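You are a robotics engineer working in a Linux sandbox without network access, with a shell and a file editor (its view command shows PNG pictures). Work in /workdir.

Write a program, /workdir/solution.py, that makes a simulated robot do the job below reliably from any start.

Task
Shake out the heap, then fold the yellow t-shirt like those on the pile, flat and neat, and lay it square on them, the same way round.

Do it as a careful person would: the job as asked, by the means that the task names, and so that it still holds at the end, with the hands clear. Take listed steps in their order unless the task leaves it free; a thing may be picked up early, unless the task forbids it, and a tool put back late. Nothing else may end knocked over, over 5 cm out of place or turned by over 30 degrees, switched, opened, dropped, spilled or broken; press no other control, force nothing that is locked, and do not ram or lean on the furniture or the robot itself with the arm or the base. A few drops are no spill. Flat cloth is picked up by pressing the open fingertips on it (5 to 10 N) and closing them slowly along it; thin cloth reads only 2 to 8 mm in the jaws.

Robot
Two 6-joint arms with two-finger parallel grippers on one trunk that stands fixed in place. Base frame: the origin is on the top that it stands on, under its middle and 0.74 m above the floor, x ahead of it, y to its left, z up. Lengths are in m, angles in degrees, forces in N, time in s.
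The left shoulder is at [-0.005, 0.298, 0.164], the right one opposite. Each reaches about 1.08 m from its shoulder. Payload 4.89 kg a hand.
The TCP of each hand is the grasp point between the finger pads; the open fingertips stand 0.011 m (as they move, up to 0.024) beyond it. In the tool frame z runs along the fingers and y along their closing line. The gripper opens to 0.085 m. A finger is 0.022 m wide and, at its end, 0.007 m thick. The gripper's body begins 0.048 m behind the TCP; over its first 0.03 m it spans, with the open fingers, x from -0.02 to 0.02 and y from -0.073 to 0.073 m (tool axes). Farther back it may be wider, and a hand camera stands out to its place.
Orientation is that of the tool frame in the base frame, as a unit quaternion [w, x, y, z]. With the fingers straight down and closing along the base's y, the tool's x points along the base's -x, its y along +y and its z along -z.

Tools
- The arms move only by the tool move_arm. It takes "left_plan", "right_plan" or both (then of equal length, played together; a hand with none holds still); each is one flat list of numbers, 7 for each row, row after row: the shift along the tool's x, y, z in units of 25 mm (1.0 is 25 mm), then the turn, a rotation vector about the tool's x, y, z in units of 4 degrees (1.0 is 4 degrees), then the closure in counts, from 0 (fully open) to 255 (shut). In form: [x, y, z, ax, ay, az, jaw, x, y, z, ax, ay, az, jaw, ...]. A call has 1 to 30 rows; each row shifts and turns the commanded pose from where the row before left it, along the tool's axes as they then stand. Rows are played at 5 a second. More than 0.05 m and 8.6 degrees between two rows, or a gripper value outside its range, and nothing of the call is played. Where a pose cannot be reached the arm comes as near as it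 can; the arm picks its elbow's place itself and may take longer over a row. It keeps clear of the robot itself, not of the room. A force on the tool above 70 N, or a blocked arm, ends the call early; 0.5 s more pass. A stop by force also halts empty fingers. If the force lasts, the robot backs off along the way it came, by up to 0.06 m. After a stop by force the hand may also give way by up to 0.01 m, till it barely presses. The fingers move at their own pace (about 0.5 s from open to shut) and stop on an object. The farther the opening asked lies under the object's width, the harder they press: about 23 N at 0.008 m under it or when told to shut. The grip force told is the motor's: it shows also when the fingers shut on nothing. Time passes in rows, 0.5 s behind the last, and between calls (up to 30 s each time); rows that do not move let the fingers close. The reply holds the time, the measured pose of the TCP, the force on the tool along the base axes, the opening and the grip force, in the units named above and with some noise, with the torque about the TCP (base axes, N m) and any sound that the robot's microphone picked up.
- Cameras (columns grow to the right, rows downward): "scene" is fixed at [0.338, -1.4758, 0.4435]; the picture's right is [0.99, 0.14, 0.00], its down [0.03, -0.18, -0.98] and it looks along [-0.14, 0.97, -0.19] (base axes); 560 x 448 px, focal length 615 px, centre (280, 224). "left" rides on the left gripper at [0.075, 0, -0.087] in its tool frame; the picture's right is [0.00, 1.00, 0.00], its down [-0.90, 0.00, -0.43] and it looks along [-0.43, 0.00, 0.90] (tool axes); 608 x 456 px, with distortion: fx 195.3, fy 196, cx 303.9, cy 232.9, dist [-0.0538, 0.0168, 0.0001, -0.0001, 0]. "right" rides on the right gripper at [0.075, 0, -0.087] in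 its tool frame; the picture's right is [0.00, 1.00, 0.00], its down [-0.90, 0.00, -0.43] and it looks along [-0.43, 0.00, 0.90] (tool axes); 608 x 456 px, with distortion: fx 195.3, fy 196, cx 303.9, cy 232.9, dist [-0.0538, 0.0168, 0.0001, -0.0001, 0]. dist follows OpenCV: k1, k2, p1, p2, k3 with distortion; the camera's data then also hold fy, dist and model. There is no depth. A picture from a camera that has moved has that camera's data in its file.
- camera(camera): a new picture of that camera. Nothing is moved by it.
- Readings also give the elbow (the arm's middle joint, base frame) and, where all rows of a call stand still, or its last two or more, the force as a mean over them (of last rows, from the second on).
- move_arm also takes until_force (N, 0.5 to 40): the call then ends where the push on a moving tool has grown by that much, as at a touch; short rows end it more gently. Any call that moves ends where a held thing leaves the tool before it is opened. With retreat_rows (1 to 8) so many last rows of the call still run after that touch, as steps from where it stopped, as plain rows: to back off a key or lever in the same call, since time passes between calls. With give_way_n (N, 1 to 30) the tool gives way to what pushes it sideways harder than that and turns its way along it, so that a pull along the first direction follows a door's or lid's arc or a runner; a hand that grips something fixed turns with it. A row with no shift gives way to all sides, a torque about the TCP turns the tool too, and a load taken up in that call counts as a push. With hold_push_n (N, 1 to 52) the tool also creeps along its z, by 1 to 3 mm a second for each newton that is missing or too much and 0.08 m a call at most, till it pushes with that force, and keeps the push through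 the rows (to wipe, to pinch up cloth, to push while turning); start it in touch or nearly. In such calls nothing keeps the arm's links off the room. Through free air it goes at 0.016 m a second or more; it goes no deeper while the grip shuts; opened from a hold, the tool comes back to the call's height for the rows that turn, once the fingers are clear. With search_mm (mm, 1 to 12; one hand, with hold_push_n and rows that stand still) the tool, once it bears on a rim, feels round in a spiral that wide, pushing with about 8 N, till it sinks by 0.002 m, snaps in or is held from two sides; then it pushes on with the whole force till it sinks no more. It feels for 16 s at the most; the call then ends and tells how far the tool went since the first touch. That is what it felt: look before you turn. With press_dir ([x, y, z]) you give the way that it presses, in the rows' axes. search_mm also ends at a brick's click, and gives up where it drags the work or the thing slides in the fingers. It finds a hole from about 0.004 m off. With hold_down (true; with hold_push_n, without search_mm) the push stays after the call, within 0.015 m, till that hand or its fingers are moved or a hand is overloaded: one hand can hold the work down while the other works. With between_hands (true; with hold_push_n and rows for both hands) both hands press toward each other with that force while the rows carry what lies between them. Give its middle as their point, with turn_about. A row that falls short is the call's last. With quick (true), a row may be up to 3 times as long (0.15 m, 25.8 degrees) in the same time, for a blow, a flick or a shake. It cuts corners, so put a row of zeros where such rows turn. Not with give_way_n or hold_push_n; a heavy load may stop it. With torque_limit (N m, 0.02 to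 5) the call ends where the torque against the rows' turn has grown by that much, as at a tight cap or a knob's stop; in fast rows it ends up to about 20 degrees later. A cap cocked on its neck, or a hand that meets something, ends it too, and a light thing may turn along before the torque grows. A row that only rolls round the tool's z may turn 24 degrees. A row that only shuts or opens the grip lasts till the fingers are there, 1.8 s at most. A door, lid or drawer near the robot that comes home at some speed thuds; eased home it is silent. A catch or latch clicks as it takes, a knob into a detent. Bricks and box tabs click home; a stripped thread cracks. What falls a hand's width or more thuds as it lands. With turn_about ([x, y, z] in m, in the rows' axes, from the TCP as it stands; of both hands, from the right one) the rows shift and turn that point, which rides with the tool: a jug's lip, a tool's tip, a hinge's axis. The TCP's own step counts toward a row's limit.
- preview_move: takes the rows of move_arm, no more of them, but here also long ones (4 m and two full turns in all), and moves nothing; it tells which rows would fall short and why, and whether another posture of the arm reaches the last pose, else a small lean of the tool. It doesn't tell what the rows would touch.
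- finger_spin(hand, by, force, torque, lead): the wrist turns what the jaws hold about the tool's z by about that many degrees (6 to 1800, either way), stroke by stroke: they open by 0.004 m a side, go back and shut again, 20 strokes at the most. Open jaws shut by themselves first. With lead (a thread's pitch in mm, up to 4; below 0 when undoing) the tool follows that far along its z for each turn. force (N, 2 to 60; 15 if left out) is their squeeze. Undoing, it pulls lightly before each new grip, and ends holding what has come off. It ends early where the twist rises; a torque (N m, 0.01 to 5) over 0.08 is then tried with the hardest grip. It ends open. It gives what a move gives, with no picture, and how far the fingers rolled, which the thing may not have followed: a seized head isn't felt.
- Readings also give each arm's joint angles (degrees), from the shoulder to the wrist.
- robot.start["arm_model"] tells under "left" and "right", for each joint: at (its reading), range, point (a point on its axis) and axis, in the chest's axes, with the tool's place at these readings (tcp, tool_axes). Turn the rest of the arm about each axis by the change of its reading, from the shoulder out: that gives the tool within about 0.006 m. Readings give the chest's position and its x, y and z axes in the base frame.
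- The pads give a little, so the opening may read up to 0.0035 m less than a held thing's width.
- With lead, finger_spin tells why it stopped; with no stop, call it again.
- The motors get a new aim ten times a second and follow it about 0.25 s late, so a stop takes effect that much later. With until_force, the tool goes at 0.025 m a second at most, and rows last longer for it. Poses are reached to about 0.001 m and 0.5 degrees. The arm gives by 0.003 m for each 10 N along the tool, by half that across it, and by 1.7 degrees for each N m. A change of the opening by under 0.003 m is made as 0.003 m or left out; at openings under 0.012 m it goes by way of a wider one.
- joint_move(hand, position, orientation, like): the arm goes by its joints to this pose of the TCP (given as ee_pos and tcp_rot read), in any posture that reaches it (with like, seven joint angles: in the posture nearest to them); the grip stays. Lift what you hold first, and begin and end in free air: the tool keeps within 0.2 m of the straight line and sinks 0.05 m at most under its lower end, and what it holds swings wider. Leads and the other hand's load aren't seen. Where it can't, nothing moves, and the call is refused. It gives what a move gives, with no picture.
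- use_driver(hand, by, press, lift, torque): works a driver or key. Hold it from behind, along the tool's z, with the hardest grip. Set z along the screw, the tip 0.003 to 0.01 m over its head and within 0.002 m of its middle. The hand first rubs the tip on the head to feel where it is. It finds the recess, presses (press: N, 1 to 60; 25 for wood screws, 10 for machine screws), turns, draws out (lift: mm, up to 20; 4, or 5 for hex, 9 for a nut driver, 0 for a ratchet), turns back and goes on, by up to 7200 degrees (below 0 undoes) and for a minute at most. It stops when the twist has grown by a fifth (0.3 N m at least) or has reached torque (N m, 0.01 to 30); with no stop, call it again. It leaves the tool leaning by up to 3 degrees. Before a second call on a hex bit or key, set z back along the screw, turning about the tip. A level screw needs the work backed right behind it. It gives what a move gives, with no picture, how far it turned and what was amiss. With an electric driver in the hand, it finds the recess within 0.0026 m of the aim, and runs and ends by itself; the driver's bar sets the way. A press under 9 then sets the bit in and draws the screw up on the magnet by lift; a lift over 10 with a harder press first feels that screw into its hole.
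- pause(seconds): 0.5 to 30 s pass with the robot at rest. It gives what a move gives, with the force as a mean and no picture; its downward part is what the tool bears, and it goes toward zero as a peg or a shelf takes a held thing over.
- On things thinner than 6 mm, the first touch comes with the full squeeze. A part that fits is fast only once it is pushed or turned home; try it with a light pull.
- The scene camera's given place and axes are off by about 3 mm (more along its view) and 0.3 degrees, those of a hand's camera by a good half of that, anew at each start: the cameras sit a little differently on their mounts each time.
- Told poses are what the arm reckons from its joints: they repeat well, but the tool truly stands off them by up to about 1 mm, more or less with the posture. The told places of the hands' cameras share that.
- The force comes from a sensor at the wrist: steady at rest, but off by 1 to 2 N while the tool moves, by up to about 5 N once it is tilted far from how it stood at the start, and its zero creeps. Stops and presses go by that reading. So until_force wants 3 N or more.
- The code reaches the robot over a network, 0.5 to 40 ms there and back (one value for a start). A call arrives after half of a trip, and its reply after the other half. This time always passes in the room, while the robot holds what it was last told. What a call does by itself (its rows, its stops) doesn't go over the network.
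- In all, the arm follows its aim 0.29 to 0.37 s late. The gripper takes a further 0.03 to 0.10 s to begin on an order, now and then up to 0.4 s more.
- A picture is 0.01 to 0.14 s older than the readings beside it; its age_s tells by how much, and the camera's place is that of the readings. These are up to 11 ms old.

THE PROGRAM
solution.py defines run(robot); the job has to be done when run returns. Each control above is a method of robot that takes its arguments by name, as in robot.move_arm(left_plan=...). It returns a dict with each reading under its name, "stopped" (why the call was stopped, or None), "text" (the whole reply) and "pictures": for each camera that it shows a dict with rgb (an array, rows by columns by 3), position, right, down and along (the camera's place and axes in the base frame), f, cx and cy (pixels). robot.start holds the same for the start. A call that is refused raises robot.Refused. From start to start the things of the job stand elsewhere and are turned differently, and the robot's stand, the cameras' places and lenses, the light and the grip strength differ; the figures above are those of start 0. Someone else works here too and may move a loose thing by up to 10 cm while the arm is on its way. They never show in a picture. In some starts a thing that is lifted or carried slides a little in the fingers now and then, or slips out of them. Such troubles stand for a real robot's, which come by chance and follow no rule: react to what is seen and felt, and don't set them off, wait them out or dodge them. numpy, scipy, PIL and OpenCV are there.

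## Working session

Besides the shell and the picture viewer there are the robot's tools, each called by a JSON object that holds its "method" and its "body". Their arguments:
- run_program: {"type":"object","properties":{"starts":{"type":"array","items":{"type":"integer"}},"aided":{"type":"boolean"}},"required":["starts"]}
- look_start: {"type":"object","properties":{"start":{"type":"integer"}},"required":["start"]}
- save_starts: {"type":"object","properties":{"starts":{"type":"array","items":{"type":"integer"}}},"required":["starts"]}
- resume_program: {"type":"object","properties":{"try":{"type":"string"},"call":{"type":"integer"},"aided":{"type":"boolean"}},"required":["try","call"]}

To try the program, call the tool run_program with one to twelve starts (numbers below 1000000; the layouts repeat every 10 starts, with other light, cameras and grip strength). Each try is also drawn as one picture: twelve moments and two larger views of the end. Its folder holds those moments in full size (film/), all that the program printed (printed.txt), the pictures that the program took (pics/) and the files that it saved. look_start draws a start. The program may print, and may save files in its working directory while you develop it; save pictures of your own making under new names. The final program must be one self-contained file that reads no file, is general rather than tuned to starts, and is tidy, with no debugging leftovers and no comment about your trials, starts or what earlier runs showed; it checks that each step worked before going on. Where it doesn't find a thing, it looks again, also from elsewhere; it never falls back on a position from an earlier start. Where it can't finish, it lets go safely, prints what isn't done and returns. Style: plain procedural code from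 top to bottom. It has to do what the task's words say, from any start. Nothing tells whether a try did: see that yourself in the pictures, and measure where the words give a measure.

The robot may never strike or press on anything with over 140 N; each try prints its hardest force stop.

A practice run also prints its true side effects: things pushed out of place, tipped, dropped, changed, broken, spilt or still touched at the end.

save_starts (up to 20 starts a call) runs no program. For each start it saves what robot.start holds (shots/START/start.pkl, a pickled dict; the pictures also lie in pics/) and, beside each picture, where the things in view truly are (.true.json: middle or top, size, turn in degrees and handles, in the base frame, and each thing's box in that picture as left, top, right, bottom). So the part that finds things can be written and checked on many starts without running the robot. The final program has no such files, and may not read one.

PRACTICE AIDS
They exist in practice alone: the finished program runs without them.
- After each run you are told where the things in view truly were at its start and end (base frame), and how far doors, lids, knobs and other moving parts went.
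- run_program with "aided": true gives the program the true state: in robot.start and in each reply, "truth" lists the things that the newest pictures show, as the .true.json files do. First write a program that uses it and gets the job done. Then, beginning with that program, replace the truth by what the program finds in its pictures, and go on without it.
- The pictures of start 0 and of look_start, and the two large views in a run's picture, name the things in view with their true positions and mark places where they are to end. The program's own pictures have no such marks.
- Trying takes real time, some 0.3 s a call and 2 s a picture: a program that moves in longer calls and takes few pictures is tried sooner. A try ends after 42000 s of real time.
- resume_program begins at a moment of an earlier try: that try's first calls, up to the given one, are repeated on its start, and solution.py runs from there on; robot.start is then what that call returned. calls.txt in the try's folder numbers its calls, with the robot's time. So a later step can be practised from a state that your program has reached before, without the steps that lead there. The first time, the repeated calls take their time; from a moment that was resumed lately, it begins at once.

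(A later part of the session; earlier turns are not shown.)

{"method": "run_program", "body": {"starts": [24,25,26,27,28,29,30,31,32,33,34,35], "aided": true}}

```text
start 24: the program ran to its end; ended at 258 s after 226 calls; force stops 0; side effects: none; picture: runs/007_start24/film.png
truly, at the start (base frame, m): yellow t-shirt middle [0.137, -0.201, 0.03], its own corners (two of the hem, then the upper outer ends) [[0.145, -0.272, 0.002], [0.139, -0.217, 0.001], [0.239, -0.165, 0.001], [0.062, -0.261, 0.001]], the middle of its top edge [0.164, -0.114, 0.004], 20% lying open
truly, at the end (base frame, m): yellow t-shirt middle [0.137, -0.201, 0.03], its own corners (two of the hem, then the upper outer ends) [[0.145, -0.272, 0.002], [0.139, -0.217, 0.001], [0.239, -0.165, 0.001], [0.062, -0.261, 0.001]], the middle of its top edge [0.164, -0.114, 0.004], 20% lying open
hake TROUBLE the shirt slipped out of the left hand
 238.8  1385 #208 draw_out TROUBLE the shirt slipped out of the left hand
Going back a step: the shirt slipped out of the left hand
 242.2  1402 #210    truth {'name': 'yellow t-shirt', 'centre': [0.137, -0.201, 0.03], 'top_z': 0.098, 'own_corners': [[0.145, -0.272, 0.002], [0.139, -0.217, 0.001], [0.239, -0.165, 0.001], [0.062, -0.261, 0.001]], 'lies_open': 0.2, 'neck': [0.164, -0.114, 0.004]}
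 245.4  1414 #212    truth {'name': 'yellow t-shirt', 'centre': [0.137, -0.201, 0.03], 'top_z': 0.098, 'own_corners': [[0.145, -0.272, 0.002], [0.139, -0.217, 0.001], [0.239, -0.165, 0.001], [0.062, -0.261, 0.001]], 'lies_open': 0.2, 'neck': [0.164, -0.114, 0.004]}
 245.4  1414 #212    fit [  0.197  -0.075 380.504] 105.3 mm red 0 area 0.0284
 245.4  1415 #212    fit [  0.208  -0.023  25.422 187.44   -0.025] 57.0 mm red 0 area 0.0284
 245.4  1415 #212    span 0.124
 245.4  1415 #212 >> draw_out
 252.7  1444 #215     take/pinch 2 | l [0.0784, -0.282, 0.0533] F [-0.2, 0.3, 0.4] 0.0603
 253.6  1457 #217     take/pinch 1 | l [0.0793, -0.2829, 0.0515] F [0.3, 0.4, 0.4] 0.0603 left hand out of reach, approached as far as the arm can: row 1 (row 1: the arm would meet the robot's body; short by 0.036 m and 0.0 degrees)
 254.4  1469 #219     take/pinch 3 | l [0.0794, -0.2829, 0.0505] F [-0.2, 0.3, 0.4] 0.0603 left hand out of reach, approached as far as the arm can: row 1 (row 1: the arm would meet the robot's body; short by 0.0 m and 0.0 degrees)
 258.1  1498 #221     draw_out/lift_and_shake 15 | l [0.4487, -0.126, 0.5727] F [-1.2, 0.5, 0.0] 0.0000 | r [0.1597, -0.8376, 0.3722] F [-0.3, 0.9, 0.3] 0.0400
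 258.1  1502 #224 lift_and_shake TROUBLE the shirt slipped out of the left hand
 258.1  1502 #224 draw_out TROUBLE the shirt slipped out of the left hand
Going back a step: the shirt slipped out of the left hand
Not done: the shirt is not spread out, not folded and not on the pile
 258.1  1504 #225    truth {'name': 'yellow t-shirt', 'centre': [0.137, -0.201, 0.03], 'top_z': 0.098, 'own_corners': [[0.145, -0.272, 0.002], [0.139, -0.217, 0.001], [0.239, -0.165, 0.001], [0.062, -0.261, 0.001]], 'lies_open': 0.2, 'neck': [0.164, -0.114, 0.004]}
 258.1  1505 #226    truth {'name': 'yellow t-shirt', 'centre': [0.137, -0.201, 0.03], 'top_z': 0.098, 'own_corners': [[0.145, -0.272, 0.002], [0.139, -0.217, 0.001], [0.239, -0.165, 0.001], [0.062, -0.261, 0.001]], 'lies_open': 0.2, 'neck': [0.164, -0.114, 0.004]}
 258.1  1505 #226 end

start 25: the program ran to its end; ended at 311 s after 312 calls; force stops 0; side effects: none; picture: runs/007_start25/film.png
truly, at the start (base frame, m): yellow t-shirt middle [0.166, -0.209, 0.03], its own corners (two of the hem, then the upper outer ends) [[0.203, -0.225, 0.001], [0.151, -0.228, 0.001], [0.053, -0.229, 0.001], [0.206, -0.15, 0.001]], the middle of its top edge [0.147, -0.223, 0.046], 20% lying open
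truly, at the end (base frame, m): yellow t-shirt middle [0.134, 0.168, 0.061], its own corners (two of the hem, then the upper outer ends) [[0.24, 0.185, 0.049], [0.234, 0.136, 0.06], [0.126, 0.188, 0.049], [0.084, 0.21, 0.06]], the middle of its top edge [0.22, 0.158, 0.067], 23% lying open; folded yellow t-shirt middle [0.123, 0.176, 0.031], turned -81.0 degrees; folded yellow t-shirt middle [0.122, 0.185, 0.01], turned -83.0 degrees
nd): the force on the tool changed by as much as was asked; the commanded pose now lies on the row's line, as far along as the tool got
 296.8  7840 #297     take/pinch 3 | r [0.4056, -0.1438, 0.0301] F [0.3, -1.6, 8.0] 0.0096
 302.1  8040 #299     draw_onto_pile 22 | l [0.1628, 0.853, 0.3729] F [0.0, 0.0, 0.0] 0.0403 | r [0.4236, 0.2993, 0.0476] F [-0.9, -0.7, -1.2] 0.0087
 306.9  8230 #303     draw_onto_pile 21 | l [0.1667, 0.8462, 0.3724] F [-0.1, 0.7, 0.2] 0.0403 | r [0.0704, 0.1671, 0.0896] F [-1.7, 0.2, -1.0] 0.0081 right hand out of reach, approached as far as the arm can: row 20 (row 20: the arm would meet the robot's body; short by 0.017 m and 2.0 degrees)
 309.1  8279 #307     draw_onto_pile/let_go 6 | r [0.0505, 0.1689, 0.1735] F [-2.3, 0.4, -1.1] 0.0239
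 310.9  8286 #310     look/travel 13 | l [0.1732, 0.7979, 0.3607] F [0.3, 0.4, -0.1] 0.0853 | r [0.0556, 0.1613, 0.1753] F [-2.5, 0.1, -1.2] 0.0400 right hand out of reach, approached as far as the arm can: row 1 (row 1: the arm would meet the robot's body; short by 0.045 m and 10.0 degrees)
 310.9  8286 #310 travel TROUBLE a hand did not get to its place
 310.9  8286 #310 look TROUBLE a hand did not get to its place
TIME UP before a hand did not get to its place
 310.9  8287 #311    truth {'name': 'yellow t-shirt', 'centre': [0.134, 0.168, 0.061], 'top_z': 0.093, 'own_corners': [[0.24, 0.185, 0.049], [0.234, 0.136, 0.06], [0.126, 0.188, 0.049], [0.084, 0.21, 0.06]], 'lies_open': 0.23, 'neck': [0.22, 0.158, 0.067]}
 310.9  8287 #311    truth {'name': 'folded yellow t-shirt', 'centre': [0.123, 0.176, 0.031], 'size': [0.189, 0.229, 0.021], 'yaw': -81.0, 'tilt': 0, 'foot_top_z': [0.021, 0.042]}
 310.9  8287 #311    truth {'name': 'folded yellow t-shirt', 'centre': [0.122, 0.185, 0.01], 'size': [0.189, 0.229, 0.021], 'yaw': -83.0, 'tilt': 0, 'foot_top_z': [-0.002, 0.022]}
 310.9  8289 #312    truth {'name': 'yellow t-shirt', 'centre': [0.134, 0.168, 0.061], 'top_z': 0.093, 'own_corners': [[0.24, 0.185, 0.049], [0.234, 0.136, 0.06], [0.126, 0.188, 0.049], [0.084, 0.21, 0.06]], 'lies_open': 0.23, 'neck': [0.22, 0.158, 0.067]}
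 310.9  8289 #312    truth {'name': 'folded yellow t-shirt', 'centre': [0.123, 0.176, 0.031], 'size': [0.189, 0.229, 0.021], 'yaw': -81.0, 'tilt': 0, 'foot_top_z': [0.021, 0.042]}
 310.9  8289 #312    truth {'name': 'folded yellow t-shirt', 'centre': [0.122, 0.185, 0.01], 'size': [0.189, 0.229, 0.021], 'yaw': -83.0, 'tilt': 0, 'foot_top_z': [-0.002, 0.022]}
 310.9  8289 #312 end

start 26: the program ran to its end; ended at 258 s after 226 calls; force stops 0; side effects: none; picture: runs/007_start26/film.png
truly, at the start (base frame, m): yellow t-shirt middle [0.137, -0.201, 0.03], its own corners (two of the hem, then the upper outer ends) [[0.145, -0.272, 0.002], [0.139, -0.217, 0.001], [0.239, -0.165, 0.001], [0.062, -0.261, 0.001]], the middle of its top edge [0.164, -0.114, 0.004], 20% lying open
truly, at the end (base frame, m): yellow t-shirt middle [0.137, -0.201, 0.03], its own corners (two of the hem, then the upper outer ends) [[0.145, -0.272, 0.002], [0.139, -0.217, 0.001], [0.239, -0.165, 0.001], [0.062, -0.261, 0.001]], the middle of its top edge [0.164, -0.114, 0.004], 20% lying open
 TROUBLE the shirt slipped out of the left hand
 239.4  1335 #208 draw_out TROUBLE the shirt slipped out of the left hand
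Going back a step: the shirt slipped out of the left hand
 242.8  1353 #210    truth {'name': 'yellow t-shirt', 'centre': [0.137, -0.201, 0.03], 'top_z': 0.098, 'own_corners': [[0.145, -0.272, 0.002], [0.139, -0.217, 0.001], [0.239, -0.165, 0.001], [0.062, -0.261, 0.001]], 'lies_open': 0.2, 'neck': [0.164, -0.114, 0.004]}
 246.0  1370 #212    truth {'name': 'yellow t-shirt', 'centre': [0.137, -0.201, 0.03], 'top_z': 0.098, 'own_corners': [[0.145, -0.272, 0.002], [0.139, -0.217, 0.001], [0.239, -0.165, 0.001], [0.062, -0.261, 0.001]], 'lies_open': 0.2, 'neck': [0.164, -0.114, 0.004]}
 246.0  1371 #212    fit [  0.078  -0.347 294.724] 102.9 mm red 0 area 0.0288
 246.0  1372 #212    fit [  0.188   0.013  33.783 192.867  -0.048] 55.9 mm red 0 area 0.0288
 246.0  1372 #212    span 0.123
 246.0  1372 #212 >> draw_out
 252.8  1405 #215     take/pinch 3 | l [0.0769, -0.2843, 0.0532] F [-0.1, -0.7, 0.7] 0.0600
 253.7  1418 #217     take/pinch 1 | l [0.077, -0.2842, 0.0515] F [-0.2, -0.9, 0.8] 0.0600 left hand out of reach, approached as far as the arm can: row 1 (row 1: the arm would meet the robot's body; short by 0.036 m and 0.0 degrees)
 254.6  1424 #219     take/pinch 3 | l [0.077, -0.2842, 0.0516] F [-0.1, -0.9, 0.8] 0.0600 left hand out of reach, approached as far as the arm can: row 1 (row 1: the arm would meet the robot's body; short by 0.0 m and 0.0 degrees)
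 258.2  1449 #221     draw_out/lift_and_shake 15 | l [0.4454, -0.1272, 0.5744] F [-0.7, -0.1, 1.6] 0.0000 | r [0.161, -0.8389, 0.3724] F [0.4, 0.3, -0.4] 0.0400
 258.2  1454 #224 lift_and_shake TROUBLE the shirt slipped out of the left hand
 258.2  1454 #224 draw_out TROUBLE the shirt slipped out of the left hand
Going back a step: the shirt slipped out of the left hand
Not done: the shirt is not spread out, not folded and not on the pile
 258.2  1455 #225    truth {'name': 'yellow t-shirt', 'centre': [0.137, -0.201, 0.03], 'top_z': 0.098, 'own_corners': [[0.145, -0.272, 0.002], [0.139, -0.217, 0.001], [0.239, -0.165, 0.001], [0.062, -0.261, 0.001]], 'lies_open': 0.2, 'neck': [0.164, -0.114, 0.004]}
 258.2  1457 #226    truth {'name': 'yellow t-shirt', 'centre': [0.137, -0.201, 0.03], 'top_z': 0.098, 'own_corners': [[0.145, -0.272, 0.002], [0.139, -0.217, 0.001], [0.239, -0.165, 0.001], [0.062, -0.261, 0.001]], 'lies_open': 0.2, 'neck': [0.164, -0.114, 0.004]}
 258.2  1457 #226 end

start 27: the program ran to its end; ended at 309 s after 345 calls; force stops 0; side effects: sample tee is still touched; picture: runs/007_start27/film.png
truly, at the start (base frame, m): yellow t-shirt middle [0.137, -0.201, 0.03], its own corners (two of the hem, then the upper outer ends) [[0.145, -0.272, 0.002], [0.139, -0.217, 0.001], [0.239, -0.165, 0.001], [0.062, -0.261, 0.001]], the middle of its top edge [0.164, -0.115, 0.004], 20% lying open
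truly, at the end (base frame, m): yellow t-shirt middle [0.122, 0.211, 0.057], its own corners (two of the hem, then the upper outer ends) [[0.164, 0.278, 0.047], [0.23, 0.203, 0.042], [0.091, 0.183, 0.047], [0.145, 0.257, 0.047]], the middle of its top edge [0.223, 0.231, 0.034], 26% lying open; folded yellow t-shirt middle [0.097, 0.211, 0.031], turned -78.0 degrees; folded yellow t-shirt middle [0.111, 0.223, 0.01], turned -79.0 degrees
meet the robot's body; short by 0.056 m and 12.0 degrees)
 307.1  8053 #341 travel TROUBLE a hand did not get to its place
 307.1  8053 #341 look TROUBLE a hand did not get to its place
Going back a step: a hand did not get to its place
 308.3  8081 #342     look/travel 14 | l [0.317, 0.5022, 0.39] F [-1.3, -0.8, 0.2] 0.0853 | r [0.0573, 0.1988, 0.085] F [0.4, 0.3, -1.6] 0.0403 right hand out of reach, approached as far as the arm can: row 1 (row 1: the arm would meet the robot's body; short by 0.054 m and 12.0 degrees)
 308.3  8081 #342 travel TROUBLE a hand did not get to its place
 308.3  8081 #342 look TROUBLE a hand did not get to its place
Going back a step: a hand did not get to its place
 309.3  8108 #343     look/travel 15 | l [0.3371, 0.4665, 0.3928] F [-1.1, -1.0, 0.4] 0.0853 | r [0.0572, 0.1988, 0.0851] F [0.0, 0.2, -1.1] 0.0403 right hand out of reach, approached as far as the arm can: row 1 (row 1: the arm would meet the robot's body; short by 0.053 m and 12.0 degrees)
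 309.3  8108 #343 travel TROUBLE a hand did not get to its place
 309.3  8108 #343 look TROUBLE a hand did not get to its place
Going back a step: a hand did not get to its place
Not done: the folded shirt does not lie square on the pile
 309.3  8109 #344    truth {'name': 'yellow t-shirt', 'centre': [0.122, 0.211, 0.057], 'top_z': 0.086, 'own_corners': [[0.164, 0.278, 0.047], [0.23, 0.203, 0.042], [0.091, 0.183, 0.047], [0.145, 0.257, 0.047]], 'lies_open': 0.26, 'neck': [0.223, 0.231, 0.034]}
 309.3  8109 #344    truth {'name': 'folded yellow t-shirt', 'centre': [0.097, 0.211, 0.031], 'size': [0.189, 0.229, 0.021], 'yaw': -78.0, 'tilt': 0, 'foot_top_z': [0.021, 0.042]}
 309.3  8109 #344    truth {'name': 'folded yellow t-shirt', 'centre': [0.111, 0.223, 0.01], 'size': [0.189, 0.229, 0.021], 'yaw': -79.0, 'tilt': 0, 'foot_top_z': [-0.002, 0.022]}
 309.3  8112 #345    truth {'name': 'yellow t-shirt', 'centre': [0.122, 0.211, 0.057], 'top_z': 0.086, 'own_corners': [[0.164, 0.278, 0.047], [0.23, 0.203, 0.042], [0.091, 0.183, 0.047], [0.145, 0.257, 0.047]], 'lies_open': 0.26, 'neck': [0.223, 0.231, 0.034]}
 309.3  8112 #345    truth {'name': 'folded yellow t-shirt', 'centre': [0.097, 0.211, 0.031], 'size': [0.189, 0.229, 0.021], 'yaw': -78.0, 'tilt': 0, 'foot_top_z': [0.021, 0.042]}
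 309.3  8112 #345    truth {'name': 'folded yellow t-shirt', 'centre': [0.111, 0.223, 0.01], 'size': [0.189, 0.229, 0.021], 'yaw': -79.0, 'tilt': 0, 'foot_top_z': [-0.002, 0.022]}
 309.3  8112 #345 end

start 28: the program ran to its end; ended at 435 s after 456 calls; force stops 0; side effects: none; picture: runs/007_start28/film.png
truly, at the start (base frame, m): yellow t-shirt middle [0.137, -0.201, 0.03], its own corners (two of the hem, then the upper outer ends) [[0.145, -0.272, 0.002], [0.139, -0.217, 0.001], [0.239, -0.165, 0.001], [0.062, -0.261, 0.001]], the middle of its top edge [0.164, -0.115, 0.004], 20% lying open
truly, at the end (base frame, m): yellow t-shirt middle [0.415, -0.096, 0.009], its own corners (two of the hem, then the upper outer ends) [[0.597, -0.261, 0.02], [0.307, -0.322, 0.007], [0.185, -0.052, 0.001], [0.607, 0.054, 0.009]], the middle of its top edge [0.393, 0.002, 0.006], 70% lying open
196
 403.6  9608 #424    truth {'name': 'yellow t-shirt', 'centre': [0.413, -0.118, 0.009], 'top_z': 0.033, 'own_corners': [[0.583, -0.272, 0.021], [0.308, -0.342, 0.003], [0.19, -0.082, 0.001], [0.602, 0.033, 0.012]], 'lies_open': 0.68, 'neck': [0.411, -0.047, 0.008]}
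 403.6  9609 #424    fit [  0.376   0.06  101.641] 33.7 mm red 0 area 0.1006
 403.6  9609 #424 >> lay_sideways [0.376, 0.06, 101.641] 1
 410.4  9657 #427     take/pinch 4 | l [0.598, 0.0251, 0.0278] F [-1.5, 0.5, 12.5] 0.0308 | r [0.5761, -0.2597, 0.026] F [-0.7, 0.6, 9.6] 0.0304
 416.2  9945 #430     take/pinch 1 | l [0.5982, 0.0254, 0.0286] F [-1.8, -0.3, 12.9] 0.0029 | r [0.5762, -0.26, 0.0271] F [-1.8, 0.1, 9.6] 0.0043
 420.3 10107 #433     lay_sideways/lay_down 12 | l [0.1298, -0.0611, 0.5529] F [0.2, -0.2, -0.9] 0.0029 | r [0.2268, -0.3193, 0.4704] F [-0.1, 0.7, -0.6] 0.0040
 421.4 10145 #437     lay_sideways/lay_down 1 | l [0.1258, -0.0561, 0.5542] F [-0.4, -0.6, -0.7] 0.0029 | r [0.2297, -0.3252, 0.4693] F [-0.7, 0.9, -1.0] 0.0040
 423.3 10215 #441     lay_down/lift_and_shake 6 | l [0.1268, -0.0559, 0.5542] F [-0.2, -0.4, -0.6] 0.0029 | r [0.2297, -0.3263, 0.4681] F [-0.3, 0.8, -0.6] 0.0040
 428.4 10375 #445     lay_sideways/lay_down 21 | l [0.5998, 0.0469, 0.0321] F [-0.7, -0.5, 1.0] 0.0029 | r [0.575, -0.252, 0.0309] F [-0.3, 0.8, 0.4] 0.0040
 430.3 10430 #449     lay_down/let_go 4 | l [0.6008, 0.0472, 0.0935] F [0.2, -0.2, -0.4] 0.0187 | r [0.5762, -0.2515, 0.0939] F [-0.6, 0.7, -0.1] 0.0200
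 432.9 10444 #454    truth {'name': 'yellow t-shirt', 'centre': [0.415, -0.096, 0.009], 'top_z': 0.042, 'own_corners': [[0.597, -0.261, 0.02], [0.307, -0.322, 0.007], [0.185, -0.052, 0.001], [0.607, 0.054, 0.009]], 'lies_open': 0.7, 'neck': [0.393, 0.002, 0.006]}
 432.9 10444 #454    fit [ 0.632 -0.097 12.455] 33.9 mm red 0 area 0.1046
 432.9 10445 #454    fit [  0.367   0.113 102.558 -90.127  -0.109] 5.3 mm red 0 area 0.1046
TIME UP before lay_sideways
 432.9 10450 #455    truth {'name': 'yellow t-shirt', 'centre': [0.415, -0.096, 0.009], 'top_z': 0.042, 'own_corners': [[0.597, -0.261, 0.02], [0.307, -0.322, 0.007], [0.185, -0.052, 0.001], [0.607, 0.054, 0.009]], 'lies_open': 0.7, 'neck': [0.393, 0.002, 0.006]}
 432.9 10452 #456    truth {'name': 'yellow t-shirt', 'centre': [0.415, -0.096, 0.009], 'top_z': 0.042, 'own_corners': [[0.597, -0.261, 0.02], [0.307, -0.322, 0.007], [0.185, -0.052, 0.001], [0.607, 0.054, 0.009]], 'lies_open': 0.7, 'neck': [0.393, 0.002, 0.006]}
 432.9 10452 #456 end

start 29: the program ran to its end; ended at 257 s after 226 calls; force stops 0; side effects: none; picture: runs/007_start29/film.png
truly, at the start (base frame, m): yellow t-shirt middle [0.137, -0.201, 0.03], its own corners (two of the hem, then the upper outer ends) [[0.145, -0.272, 0.002], [0.139, -0.217, 0.001], [0.239, -0.165, 0.001], [0.062, -0.261, 0.001]], the middle of its top edge [0.164, -0.114, 0.004], 20% lying open
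truly, at the end (base frame, m): yellow t-shirt middle [0.137, -0.201, 0.03], its own corners (two of the hem, then the upper outer ends) [[0.145, -0.272, 0.002], [0.139, -0.217, 0.001], [0.239, -0.165, 0.001], [0.062, -0.261, 0.001]], the middle of its top edge [0.164, -0.114, 0.004], 20% lying open
rners': [[0.145, -0.272, 0.002], [0.139, -0.217, 0.001], [0.239, -0.165, 0.001], [0.062, -0.261, 0.001]], 'lies_open': 0.2, 'neck': [0.164, -0.114, 0.004]}
 243.5  1654 #212    truth {'name': 'yellow t-shirt', 'centre': [0.137, -0.201, 0.03], 'top_z': 0.098, 'own_corners': [[0.145, -0.272, 0.002], [0.139, -0.217, 0.001], [0.239, -0.165, 0.001], [0.062, -0.261, 0.001]], 'lies_open': 0.2, 'neck': [0.164, -0.114, 0.004]}
 243.5  1654 #212    fit [  0.089  -0.353 299.843] 103.5 mm red 0 area 0.0281
 243.5  1656 #212    fit [  0.191   0.013  33.699 192.699  -0.048] 57.7 mm red 0 area 0.0281
 243.5  1656 #212    span 0.124
 243.5  1656 #212 >> draw_out
 249.9  1678 #213     take/travel 10 | l [0.0788, -0.2823, 0.1535] F [0.6, -0.3, 0.5] 0.0605 | r [0.1531, -0.8373, 0.3722] F [0.4, 0.2, -0.1] 0.0400 left hand out of reach, approached as far as the arm can: row 10 (row 10: the arm would meet the other arm; short by 0.005 m and 2.0 degrees)
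 251.3  1695 #215     take/pinch 3 | l [0.0769, -0.2814, 0.0532] F [1.2, -0.5, 0.7] 0.0605
 252.2  1708 #217     take/pinch 1 | l [0.0767, -0.2822, 0.0525] F [1.5, -0.2, 0.5] 0.0605 left hand out of reach, approached as far as the arm can: row 1 (row 1: the arm would meet the robot's body; short by 0.037 m and 0.0 degrees)
 253.1  1721 #219     take/pinch 3 | l [0.0768, -0.2823, 0.0512] F [1.3, -0.2, 0.4] 0.0605 left hand out of reach, approached as far as the arm can: row 1 (row 1: the arm would meet the robot's body; short by 0.0 m and 0.0 degrees)
 256.9  1744 #221     draw_out/lift_and_shake 15 | l [0.4491, -0.1269, 0.5732] F [-0.2, -2.5, 0.0] 0.0000 | r [0.1588, -0.8381, 0.3732] F [0.3, 0.0, 0.4] 0.0400
 256.9  1751 #224 lift_and_shake TROUBLE the shirt slipped out of the left hand
 256.9  1751 #224 draw_out TROUBLE the shirt slipped out of the left hand
Going back a step: the shirt slipped out of the left hand
Not done: the shirt is not spread out, not folded and not on the pile
 256.9  1753 #225    truth {'name': 'yellow t-shirt', 'centre': [0.137, -0.201, 0.03], 'top_z': 0.098, 'own_corners': [[0.145, -0.272, 0.002], [0.139, -0.217, 0.001], [0.239, -0.165, 0.001], [0.062, -0.261, 0.001]], 'lies_open': 0.2, 'neck': [0.164, -0.114, 0.004]}
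 256.9  1755 #226    truth {'name': 'yellow t-shirt', 'centre': [0.137, -0.201, 0.03], 'top_z': 0.098, 'own_corners': [[0.145, -0.272, 0.002], [0.139, -0.217, 0.001], [0.239, -0.165, 0.001], [0.062, -0.261, 0.001]], 'lies_open': 0.2, 'neck': [0.164, -0.114, 0.004]}
 256.9  1755 #226 end

start 30: the program ran to its end; ended at 428 s after 406 calls; force stops 0; side effects: none; picture: runs/007_start30/film.png
truly, at the start (base frame, m): yellow t-shirt middle [0.166, -0.209, 0.03], its own corners (two of the hem, then the upper outer ends) [[0.203, -0.225, 0.001], [0.151, -0.228, 0.001], [0.053, -0.229, 0.001], [0.206, -0.15, 0.001]], the middle of its top edge [0.147, -0.223, 0.046], 20% lying open
truly, at the end (base frame, m): yellow t-shirt middle [0.14, 0.184, 0.058], its own corners (two of the hem, then the upper outer ends) [[0.258, 0.161, 0.046], [0.196, 0.132, 0.05], [0.116, 0.209, 0.065], [0.106, 0.183, 0.052]], the middle of its top edge [0.227, 0.135, 0.052], 27% lying open; folded yellow t-shirt middle [0.151, 0.176, 0.031], turned -105.0 degrees; folded yellow t-shirt middle [0.149, 0.179, 0.01], turned -107.0 degrees
.4, -0.9, 0.5] 0.0605
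 411.6 10426 #389     take/pinch 1 | r [0.4039, -0.1108, 0.0252] F [-0.3, -0.4, 3.0] 0.0605 stopped in row 1 (right hand): the force on the tool changed by as much as was asked; the commanded pose now lies on the row's line, as far along as the tool got
 413.9 10510 #391     take/pinch 3 | r [0.4046, -0.1112, 0.0301] F [1.1, -0.2, 8.2] 0.0055
 419.3 10641 #393     draw_onto_pile 18 | l [0.1665, 0.8442, 0.3722] F [0.1, -0.7, -0.3] 0.0405 | r [0.4391, 0.2031, 0.0416] F [1.3, 0.1, 1.4] 0.0047
 423.8 10782 #397     draw_onto_pile 18 | l [0.1685, 0.8416, 0.373] F [-0.2, -0.2, 0.2] 0.0405 | r [0.0589, 0.2035, 0.0768] F [0.6, -0.8, 1.0] 0.0047
 426.1 10847 #401     draw_onto_pile/let_go 6 | r [0.037, 0.2083, 0.1597] F [0.1, -1.0, 1.0] 0.0208
 427.7 10854 #404     look/travel 13 | l [0.1846, 0.7377, 0.3607] F [-0.5, 0.0, -0.3] 0.0853 | r [0.0847, 0.1226, 0.1771] F [0.1, -0.5, 1.1] 0.0400 right hand out of reach, approached as far as the arm can: row 2 (row 2: the arm would meet the robot's body; short by 0.026 m and 3.0 degrees)
 427.7 10854 #404 travel TROUBLE a hand did not get to its place
 427.7 10854 #404 look TROUBLE a hand did not get to its place
TIME UP before a hand did not get to its place
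 427.7 10856 #405    truth {'name': 'yellow t-shirt', 'centre': [0.14, 0.184, 0.058], 'top_z': 0.097, 'own_corners': [[0.258, 0.161, 0.046], [0.196, 0.132, 0.05], [0.116, 0.209, 0.065], [0.106, 0.183, 0.052]], 'lies_open': 0.27, 'neck': [0.227, 0.135, 0.052]}
 427.7 10856 #405    truth {'name': 'folded yellow t-shirt', 'centre': [0.151, 0.176, 0.031], 'size': [0.189, 0.229, 0.021], 'yaw': -105.0, 'tilt': 0, 'foot_top_z': [0.021, 0.042]}
 427.7 10856 #405    truth {'name': 'folded yellow t-shirt', 'centre': [0.149, 0.179, 0.01], 'size': [0.189, 0.229, 0.021], 'yaw': -107.0, 'tilt': 0, 'foot_top_z': [-0.002, 0.022]}
 427.7 10857 #406    truth {'name': 'yellow t-shirt', 'centre': [0.14, 0.184, 0.058], 'top_z': 0.097, 'own_corners': [[0.258, 0.161, 0.046], [0.196, 0.132, 0.05], [0.116, 0.209, 0.065], [0.106, 0.183, 0.052]], 'lies_open': 0.27, 'neck': [0.227, 0.135, 0.052]}
 427.7 10857 #406    truth {'name': 'folded yellow t-shirt', 'centre': [0.151, 0.176, 0.031], 'size': [0.189, 0.229, 0.021], 'yaw': -105.0, 'tilt': 0, 'foot_top_z': [0.021, 0.042]}
 427.7 10857 #406    truth {'name': 'folded yellow t-shirt', 'centre': [0.149, 0.179, 0.01], 'size': [0.189, 0.229, 0.021], 'yaw': -107.0, 'tilt': 0, 'foot_top_z': [-0.002, 0.022]}
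 427.7 10857 #406 end

start 31: the program ran to its end; ended at 315 s after 310 calls; force stops 0; side effects: none; picture: runs/007_start31/film.png
truly, at the start (base frame, m): yellow t-shirt middle [0.166, -0.209, 0.03], its own corners (two of the hem, then the upper outer ends) [[0.203, -0.225, 0.001], [0.151, -0.228, 0.001], [0.053, -0.229, 0.001], [0.206, -0.15, 0.001]], the middle of its top edge [0.147, -0.223, 0.046], 20% lying open
truly, at the end (base frame, m): yellow t-shirt middle [0.089, 0.186, 0.059], its own corners (two of the hem, then the upper outer ends) [[0.189, 0.227, 0.053], [0.182, 0.143, 0.056], [0.093, 0.208, 0.059], [0.078, 0.247, 0.062]], the middle of its top edge [0.176, 0.165, 0.047], 24% lying open; folded yellow t-shirt middle [0.109, 0.188, 0.031], turned -93.0 degrees; folded yellow t-shirt middle [0.108, 0.189, 0.01], turned -95.0 degrees
-0.4, 0.2, 0.7] 0.0602
 298.4  8640 #293     take/pinch 1 | r [0.4071, -0.1457, 0.0274] F [-0.4, 0.8, 2.2] 0.0605 stopped in row 1 (right hand): the force on the tool changed by as much as was asked; the commanded pose now lies on the row's line, as far along as the tool got
 301.1  8741 #295     take/pinch 3 | r [0.407, -0.1454, 0.0305] F [0.9, -1.3, 7.1] 0.0083
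 305.9  8900 #297     draw_onto_pile 19 | l [0.1622, 0.8517, 0.3721] F [-0.1, -0.1, -0.6] 0.0400 | r [0.4072, 0.2454, 0.0478] F [-0.3, 1.3, 0.6] 0.0077
 310.6  9108 #301     draw_onto_pile 19 | l [0.1663, 0.8447, 0.3731] F [-0.1, 0.2, -0.5] 0.0400 | r [0.0195, 0.193, 0.0762] F [0.7, -0.1, 0.8] 0.0077
 313.0  9174 #305     draw_onto_pile/let_go 6 | r [-0.0029, 0.1937, 0.1587] F [0.3, -0.1, 0.0] 0.0237
 314.7  9182 #308     look/travel 13 | l [0.1748, 0.7941, 0.3612] F [-0.4, 0.3, -0.5] 0.0851 | r [0.0347, 0.1511, 0.168] F [-0.4, 0.2, 0.7] 0.0403 right hand out of reach, approached as far as the arm can: row 1 (row 1: the arm would meet the robot's body; short by 0.007 m and 1.0 degrees)
 314.7  9182 #308 travel TROUBLE a hand did not get to its place
 314.7  9182 #308 look TROUBLE a hand did not get to its place
TIME UP before a hand did not get to its place
 314.7  9183 #309    truth {'name': 'yellow t-shirt', 'centre': [0.089, 0.186, 0.059], 'top_z': 0.09, 'own_corners': [[0.189, 0.227, 0.053], [0.182, 0.143, 0.056], [0.093, 0.208, 0.059], [0.078, 0.247, 0.062]], 'lies_open': 0.24, 'neck': [0.176, 0.165, 0.047]}
 314.7  9183 #309    truth {'name': 'folded yellow t-shirt', 'centre': [0.109, 0.188, 0.031], 'size': [0.189, 0.229, 0.021], 'yaw': -93.0, 'tilt': 0, 'foot_top_z': [0.021, 0.042]}
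 314.7  9183 #309    truth {'name': 'folded yellow t-shirt', 'centre': [0.108, 0.189, 0.01], 'size': [0.189, 0.229, 0.021], 'yaw': -95.0, 'tilt': 0, 'foot_top_z': [-0.002, 0.022]}
 314.7  9184 #310    truth {'name': 'yellow t-shirt', 'centre': [0.089, 0.186, 0.059], 'top_z': 0.09, 'own_corners': [[0.189, 0.227, 0.053], [0.182, 0.143, 0.056], [0.093, 0.208, 0.059], [0.078, 0.247, 0.062]], 'lies_open': 0.24, 'neck': [0.176, 0.165, 0.047]}
 314.7  9184 #310    truth {'name': 'folded yellow t-shirt', 'centre': [0.109, 0.188, 0.031], 'size': [0.189, 0.229, 0.021], 'yaw': -93.0, 'tilt': 0, 'foot_top_z': [0.021, 0.042]}
 314.7  9184 #310    truth {'name': 'folded yellow t-shirt', 'centre': [0.108, 0.189, 0.01], 'size': [0.189, 0.229, 0.021], 'yaw': -95.0, 'tilt': 0, 'foot_top_z': [-0.002, 0.022]}
 314.7  9184 #310 end

start 32: the program ran to its end; ended at 206 s after 186 calls; force stops 0; side effects: none; picture: runs/007_start32/film.png
truly, at the start (base frame, m): yellow t-shirt middle [0.166, -0.209, 0.03], its own corners (two of the hem, then the upper outer ends) [[0.203, -0.225, 0.001], [0.151, -0.228, 0.001], [0.053, -0.229, 0.001], [0.206, -0.15, 0.001]], the middle of its top edge [0.147, -0.223, 0.046], 20% lying open
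truly, at the end (base frame, m): yellow t-shirt middle [0.083, 0.182, 0.055], its own corners (two of the hem, then the upper outer ends) [[0.194, 0.204, 0.057], [0.185, 0.107, 0.053], [0.109, 0.218, 0.065], [0.059, 0.233, 0.053]], the middle of its top edge [0.178, 0.165, 0.054], 27% lying open; folded yellow t-shirt middle [0.09, 0.182, 0.031], turned -95.0 degrees; folded yellow t-shirt middle [0.088, 0.181, 0.01], turned -98.0 degrees
, -0.5, -0.4] 0.0605
 187.7  5877 #169     take/pinch 1 | r [0.3956, -0.1259, 0.0277] F [-1.0, 0.3, 3.1] 0.0608 stopped in row 1 (right hand): the force on the tool changed by as much as was asked; the commanded pose now lies on the row's line, as far along as the tool got
 193.7  6186 #171     take/pinch 3 | r [0.3958, -0.1263, 0.03] F [1.1, -1.0, 6.7] 0.0067
 197.8  6386 #173     draw_onto_pile 17 | l [0.1598, 0.8558, 0.3726] F [0.1, 0.0, -0.3] 0.0397 | r [0.366, 0.238, 0.0476] F [1.9, -1.0, -0.9] 0.0059
 202.0  6618 #177     draw_onto_pile 17 | l [0.1676, 0.8456, 0.3724] F [-0.2, 1.1, -0.2] 0.0397 | r [-0.0035, 0.1879, 0.0774] F [0.1, -1.1, -1.6] 0.0059
 204.2  6681 #181     draw_onto_pile/let_go 6 | r [-0.0252, 0.1905, 0.1611] F [-0.7, -0.2, -2.1] 0.0219
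 206.4  6694 #184     look/travel 14 | l [0.1799, 0.7472, 0.3603] F [0.4, 0.7, -0.4] 0.0853 | r [0.0261, 0.1341, 0.1719] F [-0.2, -0.1, -1.8] 0.0400 right hand out of reach, approached as far as the arm can: row 2 (row 2: the arm would meet the robot's body; short by 0.05 m and 8.0 degrees)
 206.4  6694 #184 travel TROUBLE a hand did not get to its place
 206.4  6694 #184 look TROUBLE a hand did not get to its place
TIME UP before a hand did not get to its place
 206.4  6696 #185    truth {'name': 'yellow t-shirt', 'centre': [0.083, 0.182, 0.055], 'top_z': 0.081, 'own_corners': [[0.194, 0.204, 0.057], [0.185, 0.107, 0.053], [0.109, 0.218, 0.065], [0.059, 0.233, 0.053]], 'lies_open': 0.27, 'neck': [0.178, 0.165, 0.054]}
 206.4  6696 #185    truth {'name': 'folded yellow t-shirt', 'centre': [0.09, 0.182, 0.031], 'size': [0.189, 0.229, 0.021], 'yaw': -95.0, 'tilt': 0, 'foot_top_z': [0.021, 0.042]}
 206.4  6696 #185    truth {'name': 'folded yellow t-shirt', 'centre': [0.088, 0.181, 0.01], 'size': [0.189, 0.229, 0.021], 'yaw': -98.0, 'tilt': 0, 'foot_top_z': [-0.002, 0.022]}
 206.4  6698 #186    truth {'name': 'yellow t-shirt', 'centre': [0.083, 0.182, 0.055], 'top_z': 0.081, 'own_corners': [[0.194, 0.204, 0.057], [0.185, 0.107, 0.053], [0.109, 0.218, 0.065], [0.059, 0.233, 0.053]], 'lies_open': 0.27, 'neck': [0.178, 0.165, 0.054]}
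 206.4  6698 #186    truth {'name': 'folded yellow t-shirt', 'centre': [0.09, 0.182, 0.031], 'size': [0.189, 0.229, 0.021], 'yaw': -95.0, 'tilt': 0, 'foot_top_z': [0.021, 0.042]}
 206.4  6698 #186    truth {'name': 'folded yellow t-shirt', 'centre': [0.088, 0.181, 0.01], 'size': [0.189, 0.229, 0.021], 'yaw': -98.0, 'tilt': 0, 'foot_top_z': [-0.002, 0.022]}
 206.4  6698 #186 end

start 33: the program ran to its end; ended at 235 s after 222 calls; force stops 0; side effects: none; picture: runs/007_start33/film.png
truly, at the start (base frame, m): yellow t-shirt middle [0.166, -0.209, 0.03], its own corners (two of the hem, then the upper outer ends) [[0.203, -0.225, 0.001], [0.151, -0.228, 0.001], [0.053, -0.229, 0.001], [0.206, -0.15, 0.001]], the middle of its top edge [0.147, -0.223, 0.046], 20% lying open
truly, at the end (base frame, m): yellow t-shirt middle [0.105, 0.204, 0.059], its own corners (two of the hem, then the upper outer ends) [[0.218, 0.207, 0.054], [0.182, 0.122, 0.054], [0.084, 0.201, 0.047], [0.104, 0.247, 0.062]], the middle of its top edge [0.175, 0.175, 0.057], 24% lying open; folded yellow t-shirt middle [0.125, 0.206, 0.031], turned -107.0 degrees; folded yellow t-shirt middle [0.123, 0.211, 0.01], turned -110.0 degrees
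0.5, 0.7, 0.7] 0.0598
 216.8  6375 #205     take/pinch 1 | r [0.4165, -0.1391, 0.0291] F [-0.3, -0.2, 2.7] 0.0605 stopped in row 1 (right hand): the force on the tool changed by as much as was asked; the commanded pose now lies on the row's line, as far along as the tool got
 219.7  6576 #207     take/pinch 3 | r [0.4172, -0.1387, 0.0336] F [1.3, 0.5, 6.0] 0.0077
 225.3  6815 #209     draw_onto_pile 18 | l [0.1681, 0.8428, 0.3725] F [0.2, 0.5, 0.2] 0.0399 | r [0.4061, 0.1889, 0.0461] F [0.4, -0.7, -0.4] 0.0073
 229.8  6982 #213     draw_onto_pile 18 | l [0.1692, 0.8412, 0.3725] F [-0.3, 1.0, 1.1] 0.0399 | r [0.0406, 0.2309, 0.0759] F [1.5, -2.0, 3.0] 0.0066
 232.5  7052 #217     draw_onto_pile/let_go 6 | r [0.018, 0.2368, 0.158] F [-1.3, -0.9, -1.4] 0.0227
 235.1  7062 #220     look/travel 14 | l [0.1874, 0.6908, 0.3611] F [0.4, 1.3, 0.8] 0.0851 | r [0.0853, 0.113, 0.1812] F [-0.5, 0.0, -1.8] 0.0399 right hand out of reach, approached as far as the arm can: row 3 (row 3: the arm would meet the robot's body; short by 0.057 m and 4.0 degrees)
 235.1  7062 #220 travel TROUBLE a hand did not get to its place
 235.1  7062 #220 look TROUBLE a hand did not get to its place
TIME UP before a hand did not get to its place
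 235.1  7064 #221    truth {'name': 'yellow t-shirt', 'centre': [0.105, 0.204, 0.059], 'top_z': 0.09, 'own_corners': [[0.218, 0.207, 0.054], [0.182, 0.122, 0.054], [0.084, 0.201, 0.047], [0.104, 0.247, 0.062]], 'lies_open': 0.24, 'neck': [0.175, 0.175, 0.057]}
 235.1  7064 #221    truth {'name': 'folded yellow t-shirt', 'centre': [0.125, 0.206, 0.031], 'size': [0.189, 0.229, 0.021], 'yaw': -107.0, 'tilt': 0, 'foot_top_z': [0.021, 0.042]}
 235.1  7064 #221    truth {'name': 'folded yellow t-shirt', 'centre': [0.123, 0.211, 0.01], 'size': [0.189, 0.229, 0.021], 'yaw': -110.0, 'tilt': 0, 'foot_top_z': [-0.002, 0.022]}
 235.1  7065 #222    truth {'name': 'yellow t-shirt', 'centre': [0.105, 0.204, 0.059], 'top_z': 0.09, 'own_corners': [[0.218, 0.207, 0.054], [0.182, 0.122, 0.054], [0.084, 0.201, 0.047], [0.104, 0.247, 0.062]], 'lies_open': 0.24, 'neck': [0.175, 0.175, 0.057]}
 235.1  7065 #222    truth {'name': 'folded yellow t-shirt', 'centre': [0.125, 0.206, 0.031], 'size': [0.189, 0.229, 0.021], 'yaw': -107.0, 'tilt': 0, 'foot_top_z': [0.021, 0.042]}
 235.1  7065 #222    truth {'name': 'folded yellow t-shirt', 'centre': [0.123, 0.211, 0.01], 'size': [0.189, 0.229, 0.021], 'yaw': -110.0, 'tilt': 0, 'foot_top_z': [-0.002, 0.022]}
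 235.1  7065 #222 end

start 34: the program ran to its end; ended at 230 s after 208 calls; force stops 0; side effects: none; picture: runs/007_start34/film.png
truly, at the start (base frame, m): yellow t-shirt middle [0.137, -0.201, 0.03], its own corners (two of the hem, then the upper outer ends) [[0.145, -0.272, 0.002], [0.139, -0.217, 0.001], [0.239, -0.165, 0.001], [0.062, -0.261, 0.001]], the middle of its top edge [0.164, -0.114, 0.004], 20% lying open
truly, at the end (base frame, m): yellow t-shirt middle [0.128, 0.186, 0.055], its own corners (two of the hem, then the upper outer ends) [[0.219, 0.242, 0.038], [0.238, 0.179, 0.041], [0.097, 0.192, 0.05], [0.139, 0.228, 0.056]], the middle of its top edge [0.228, 0.216, 0.062], 26% lying open; folded yellow t-shirt middle [0.099, 0.179, 0.031], turned -77.0 degrees; folded yellow t-shirt middle [0.098, 0.188, 0.01], turned -80.0 degrees
force on the tool changed by as much as was asked; the commanded pose now lies on the row's line, as far along as the tool got
 214.8  6753 #193     take/pinch 3 | r [0.4016, -0.1116, 0.0307] F [0.5, -0.1, 7.5] 0.0070
 220.7  6909 #195     draw_onto_pile 21 | l [0.1612, 0.8653, 0.3727] F [0.2, -0.1, 0.6] 0.0400 | r [0.3975, 0.3464, 0.0463] F [-0.8, 0.0, -0.4] 0.0063
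 225.7  7061 #199     draw_onto_pile 21 | l [0.1653, 0.8505, 0.373] F [-0.7, -0.4, 0.9] 0.0400 | r [0.0493, 0.1667, 0.0906] F [-0.4, 0.5, -0.7] 0.0044 right hand out of reach, approached as far as the arm can: row 20 (row 20: the arm would meet the robot's body; short by 0.021 m and 3.0 degrees)
 228.0  7111 #203     draw_onto_pile/let_go 6 | r [0.0315, 0.1681, 0.1767] F [-1.3, 0.1, -0.4] 0.0204
 229.8  7121 #206     look/travel 13 | l [0.1723, 0.8005, 0.3612] F [-0.3, 1.0, -0.1] 0.0847 | r [0.0394, 0.1588, 0.1787] F [-1.9, 0.0, -0.6] 0.0403 right hand out of reach, approached as far as the arm can: row 1 (row 1: the arm would meet the robot's body; short by 0.042 m and 9.0 degrees)
 229.8  7121 #206 travel TROUBLE a hand did not get to its place
 229.8  7121 #206 look TROUBLE a hand did not get to its place
TIME UP before a hand did not get to its place
 229.8  7124 #207    truth {'name': 'yellow t-shirt', 'centre': [0.128, 0.186, 0.055], 'top_z': 0.082, 'own_corners': [[0.219, 0.242, 0.038], [0.238, 0.179, 0.041], [0.097, 0.192, 0.05], [0.139, 0.228, 0.056]], 'lies_open': 0.26, 'neck': [0.228, 0.216, 0.062]}
 229.8  7124 #207    truth {'name': 'folded yellow t-shirt', 'centre': [0.099, 0.179, 0.031], 'size': [0.189, 0.229, 0.021], 'yaw': -77.0, 'tilt': 0, 'foot_top_z': [0.021, 0.042]}
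 229.8  7124 #207    truth {'name': 'folded yellow t-shirt', 'centre': [0.098, 0.188, 0.01], 'size': [0.189, 0.229, 0.021], 'yaw': -80.0, 'tilt': 0, 'foot_top_z': [-0.002, 0.022]}
 229.8  7126 #208    truth {'name': 'yellow t-shirt', 'centre': [0.128, 0.186, 0.055], 'top_z': 0.082, 'own_corners': [[0.219, 0.242, 0.038], [0.238, 0.179, 0.041], [0.097, 0.192, 0.05], [0.139, 0.228, 0.056]], 'lies_open': 0.26, 'neck': [0.228, 0.216, 0.062]}
 229.8  7126 #208    truth {'name': 'folded yellow t-shirt', 'centre': [0.099, 0.179, 0.031], 'size': [0.189, 0.229, 0.021], 'yaw': -77.0, 'tilt': 0, 'foot_top_z': [0.021, 0.042]}
 229.8  7126 #208    truth {'name': 'folded yellow t-shirt', 'centre': [0.098, 0.188, 0.01], 'size': [0.189, 0.229, 0.021], 'yaw': -80.0, 'tilt': 0, 'foot_top_z': [-0.002, 0.022]}
 229.8  7126 #208 end

start 35: the program crashed; ended at 196 s after 178 calls; force stops 0; side effects: none; picture: runs/007_start35/film.png
truly, at the start (base frame, m): yellow t-shirt middle [0.166, -0.209, 0.03], its own corners (two of the hem, then the upper outer ends) [[0.203, -0.225, 0.001], [0.151, -0.228, 0.001], [0.053, -0.229, 0.001], [0.206, -0.15, 0.001]], the middle of its top edge [0.147, -0.223, 0.046], 20% lying open
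truly, at the end (base frame, m): yellow t-shirt middle [0.14, 0.179, 0.058], its own corners (two of the hem, then the upper outer ends) [[0.236, 0.245, 0.052], [0.248, 0.141, 0.048], [0.137, 0.208, 0.068], [0.118, 0.195, 0.047]], the middle of its top edge [0.231, 0.177, 0.058], 25% lying open; folded yellow t-shirt middle [0.123, 0.176, 0.031], turned -81.0 degrees; folded yellow t-shirt middle [0.122, 0.185, 0.01], turned -83.0 degrees
 {'name': 'folded yellow t-shirt', 'centre': [0.122, 0.185, 0.01], 'size': [0.189, 0.229, 0.021], 'yaw': -83.0, 'tilt': 0, 'foot_top_z': [-0.002, 0.022]}
 172.9  5600 #158    pile {'heading': 9.728, 'back': [0.019, 0.158], 'length': 0.213, 'width': 0.177, 'centre': [0.123, 0.176], 'ragged': 0.002, 'fill': 0.948}
 172.9  5600 #158 >> draw_onto_pile
 178.6  5624 #161     take/pinch 3 | r [0.3938, -0.1436, 0.053] F [0.5, 0.5, 0.1] 0.0595
 180.6  5691 #163     take/pinch 1 | r [0.3947, -0.1437, 0.029] F [-0.7, 0.0, 2.7] 0.0600 stopped in row 1 (right hand): the force on the tool changed by as much as was asked; the commanded pose now lies on the row's line, as far along as the tool got
 183.3  5840 #165     take/pinch 3 | r [0.3951, -0.1438, 0.0325] F [-0.3, -1.1, 8.0] 0.0080
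 188.6  6132 #167     draw_onto_pile 22 | l [0.1621, 0.8549, 0.3722] F [0.5, 1.0, 0.2] 0.0400 | r [0.4206, 0.3007, 0.0459] F [1.1, 1.8, -2.0] 0.0080
 193.2  6422 #171     draw_onto_pile 21 | l [0.1655, 0.8473, 0.3732] F [-0.2, 1.6, 0.2] 0.0400 | r [0.0785, 0.1705, 0.0912] F [2.3, 3.0, -1.2] 0.0080 right hand out of reach, approached as far as the arm can: row 19 (row 19: the arm would meet the robot's body; short by 0.008 m and 0.0 degrees)
 193.2  6436 #174 draw_onto_pile TROUBLE a hand did not get to its place
Going back a step: a hand did not get to its place
 194.2  6499 #175      1 | r [0.0788, 0.1706, 0.0914] F [2.2, 2.9, -0.7] 0.0080
 196.2  6587 #176     let_go 6 | r [0.059, 0.1716, 0.1762] F [1.8, 2.8, -0.8] 0.0240
Traceback (most recent call last):
  File "solution.py", line 1119, in run
    try: job(logged)
         ~~~^^^^^^^^
  File "solution.py", line 1012, in run
    put_down()
    ~~~~~~~~^^
  File "solution.py", line 976, in put_down
    follow([low], hands=held)
    ~~~~~~^^^^^^^^^^^^^^^^^^^
  File "solution.py", line 307, in follow
    stopped = play(part, hands, **options)
  File "solution.py", line 290, in play
    take_readings(state["robot"].move_arm(**plans, **options))
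                  ~~~~~~~~~~~~~~~~~~~~~~~^^^^^^^^^^^^^^^^^^^^
  File "solution.py", line 1086, in move_arm
    for c in ['scene'] * (w[-1] != 'pinch') + [h for h in HANDS if h + '_plan' in k]: s.camera(c, 'x-' + w[-1])
                          ~^^^^
IndexError: list index out of range
```

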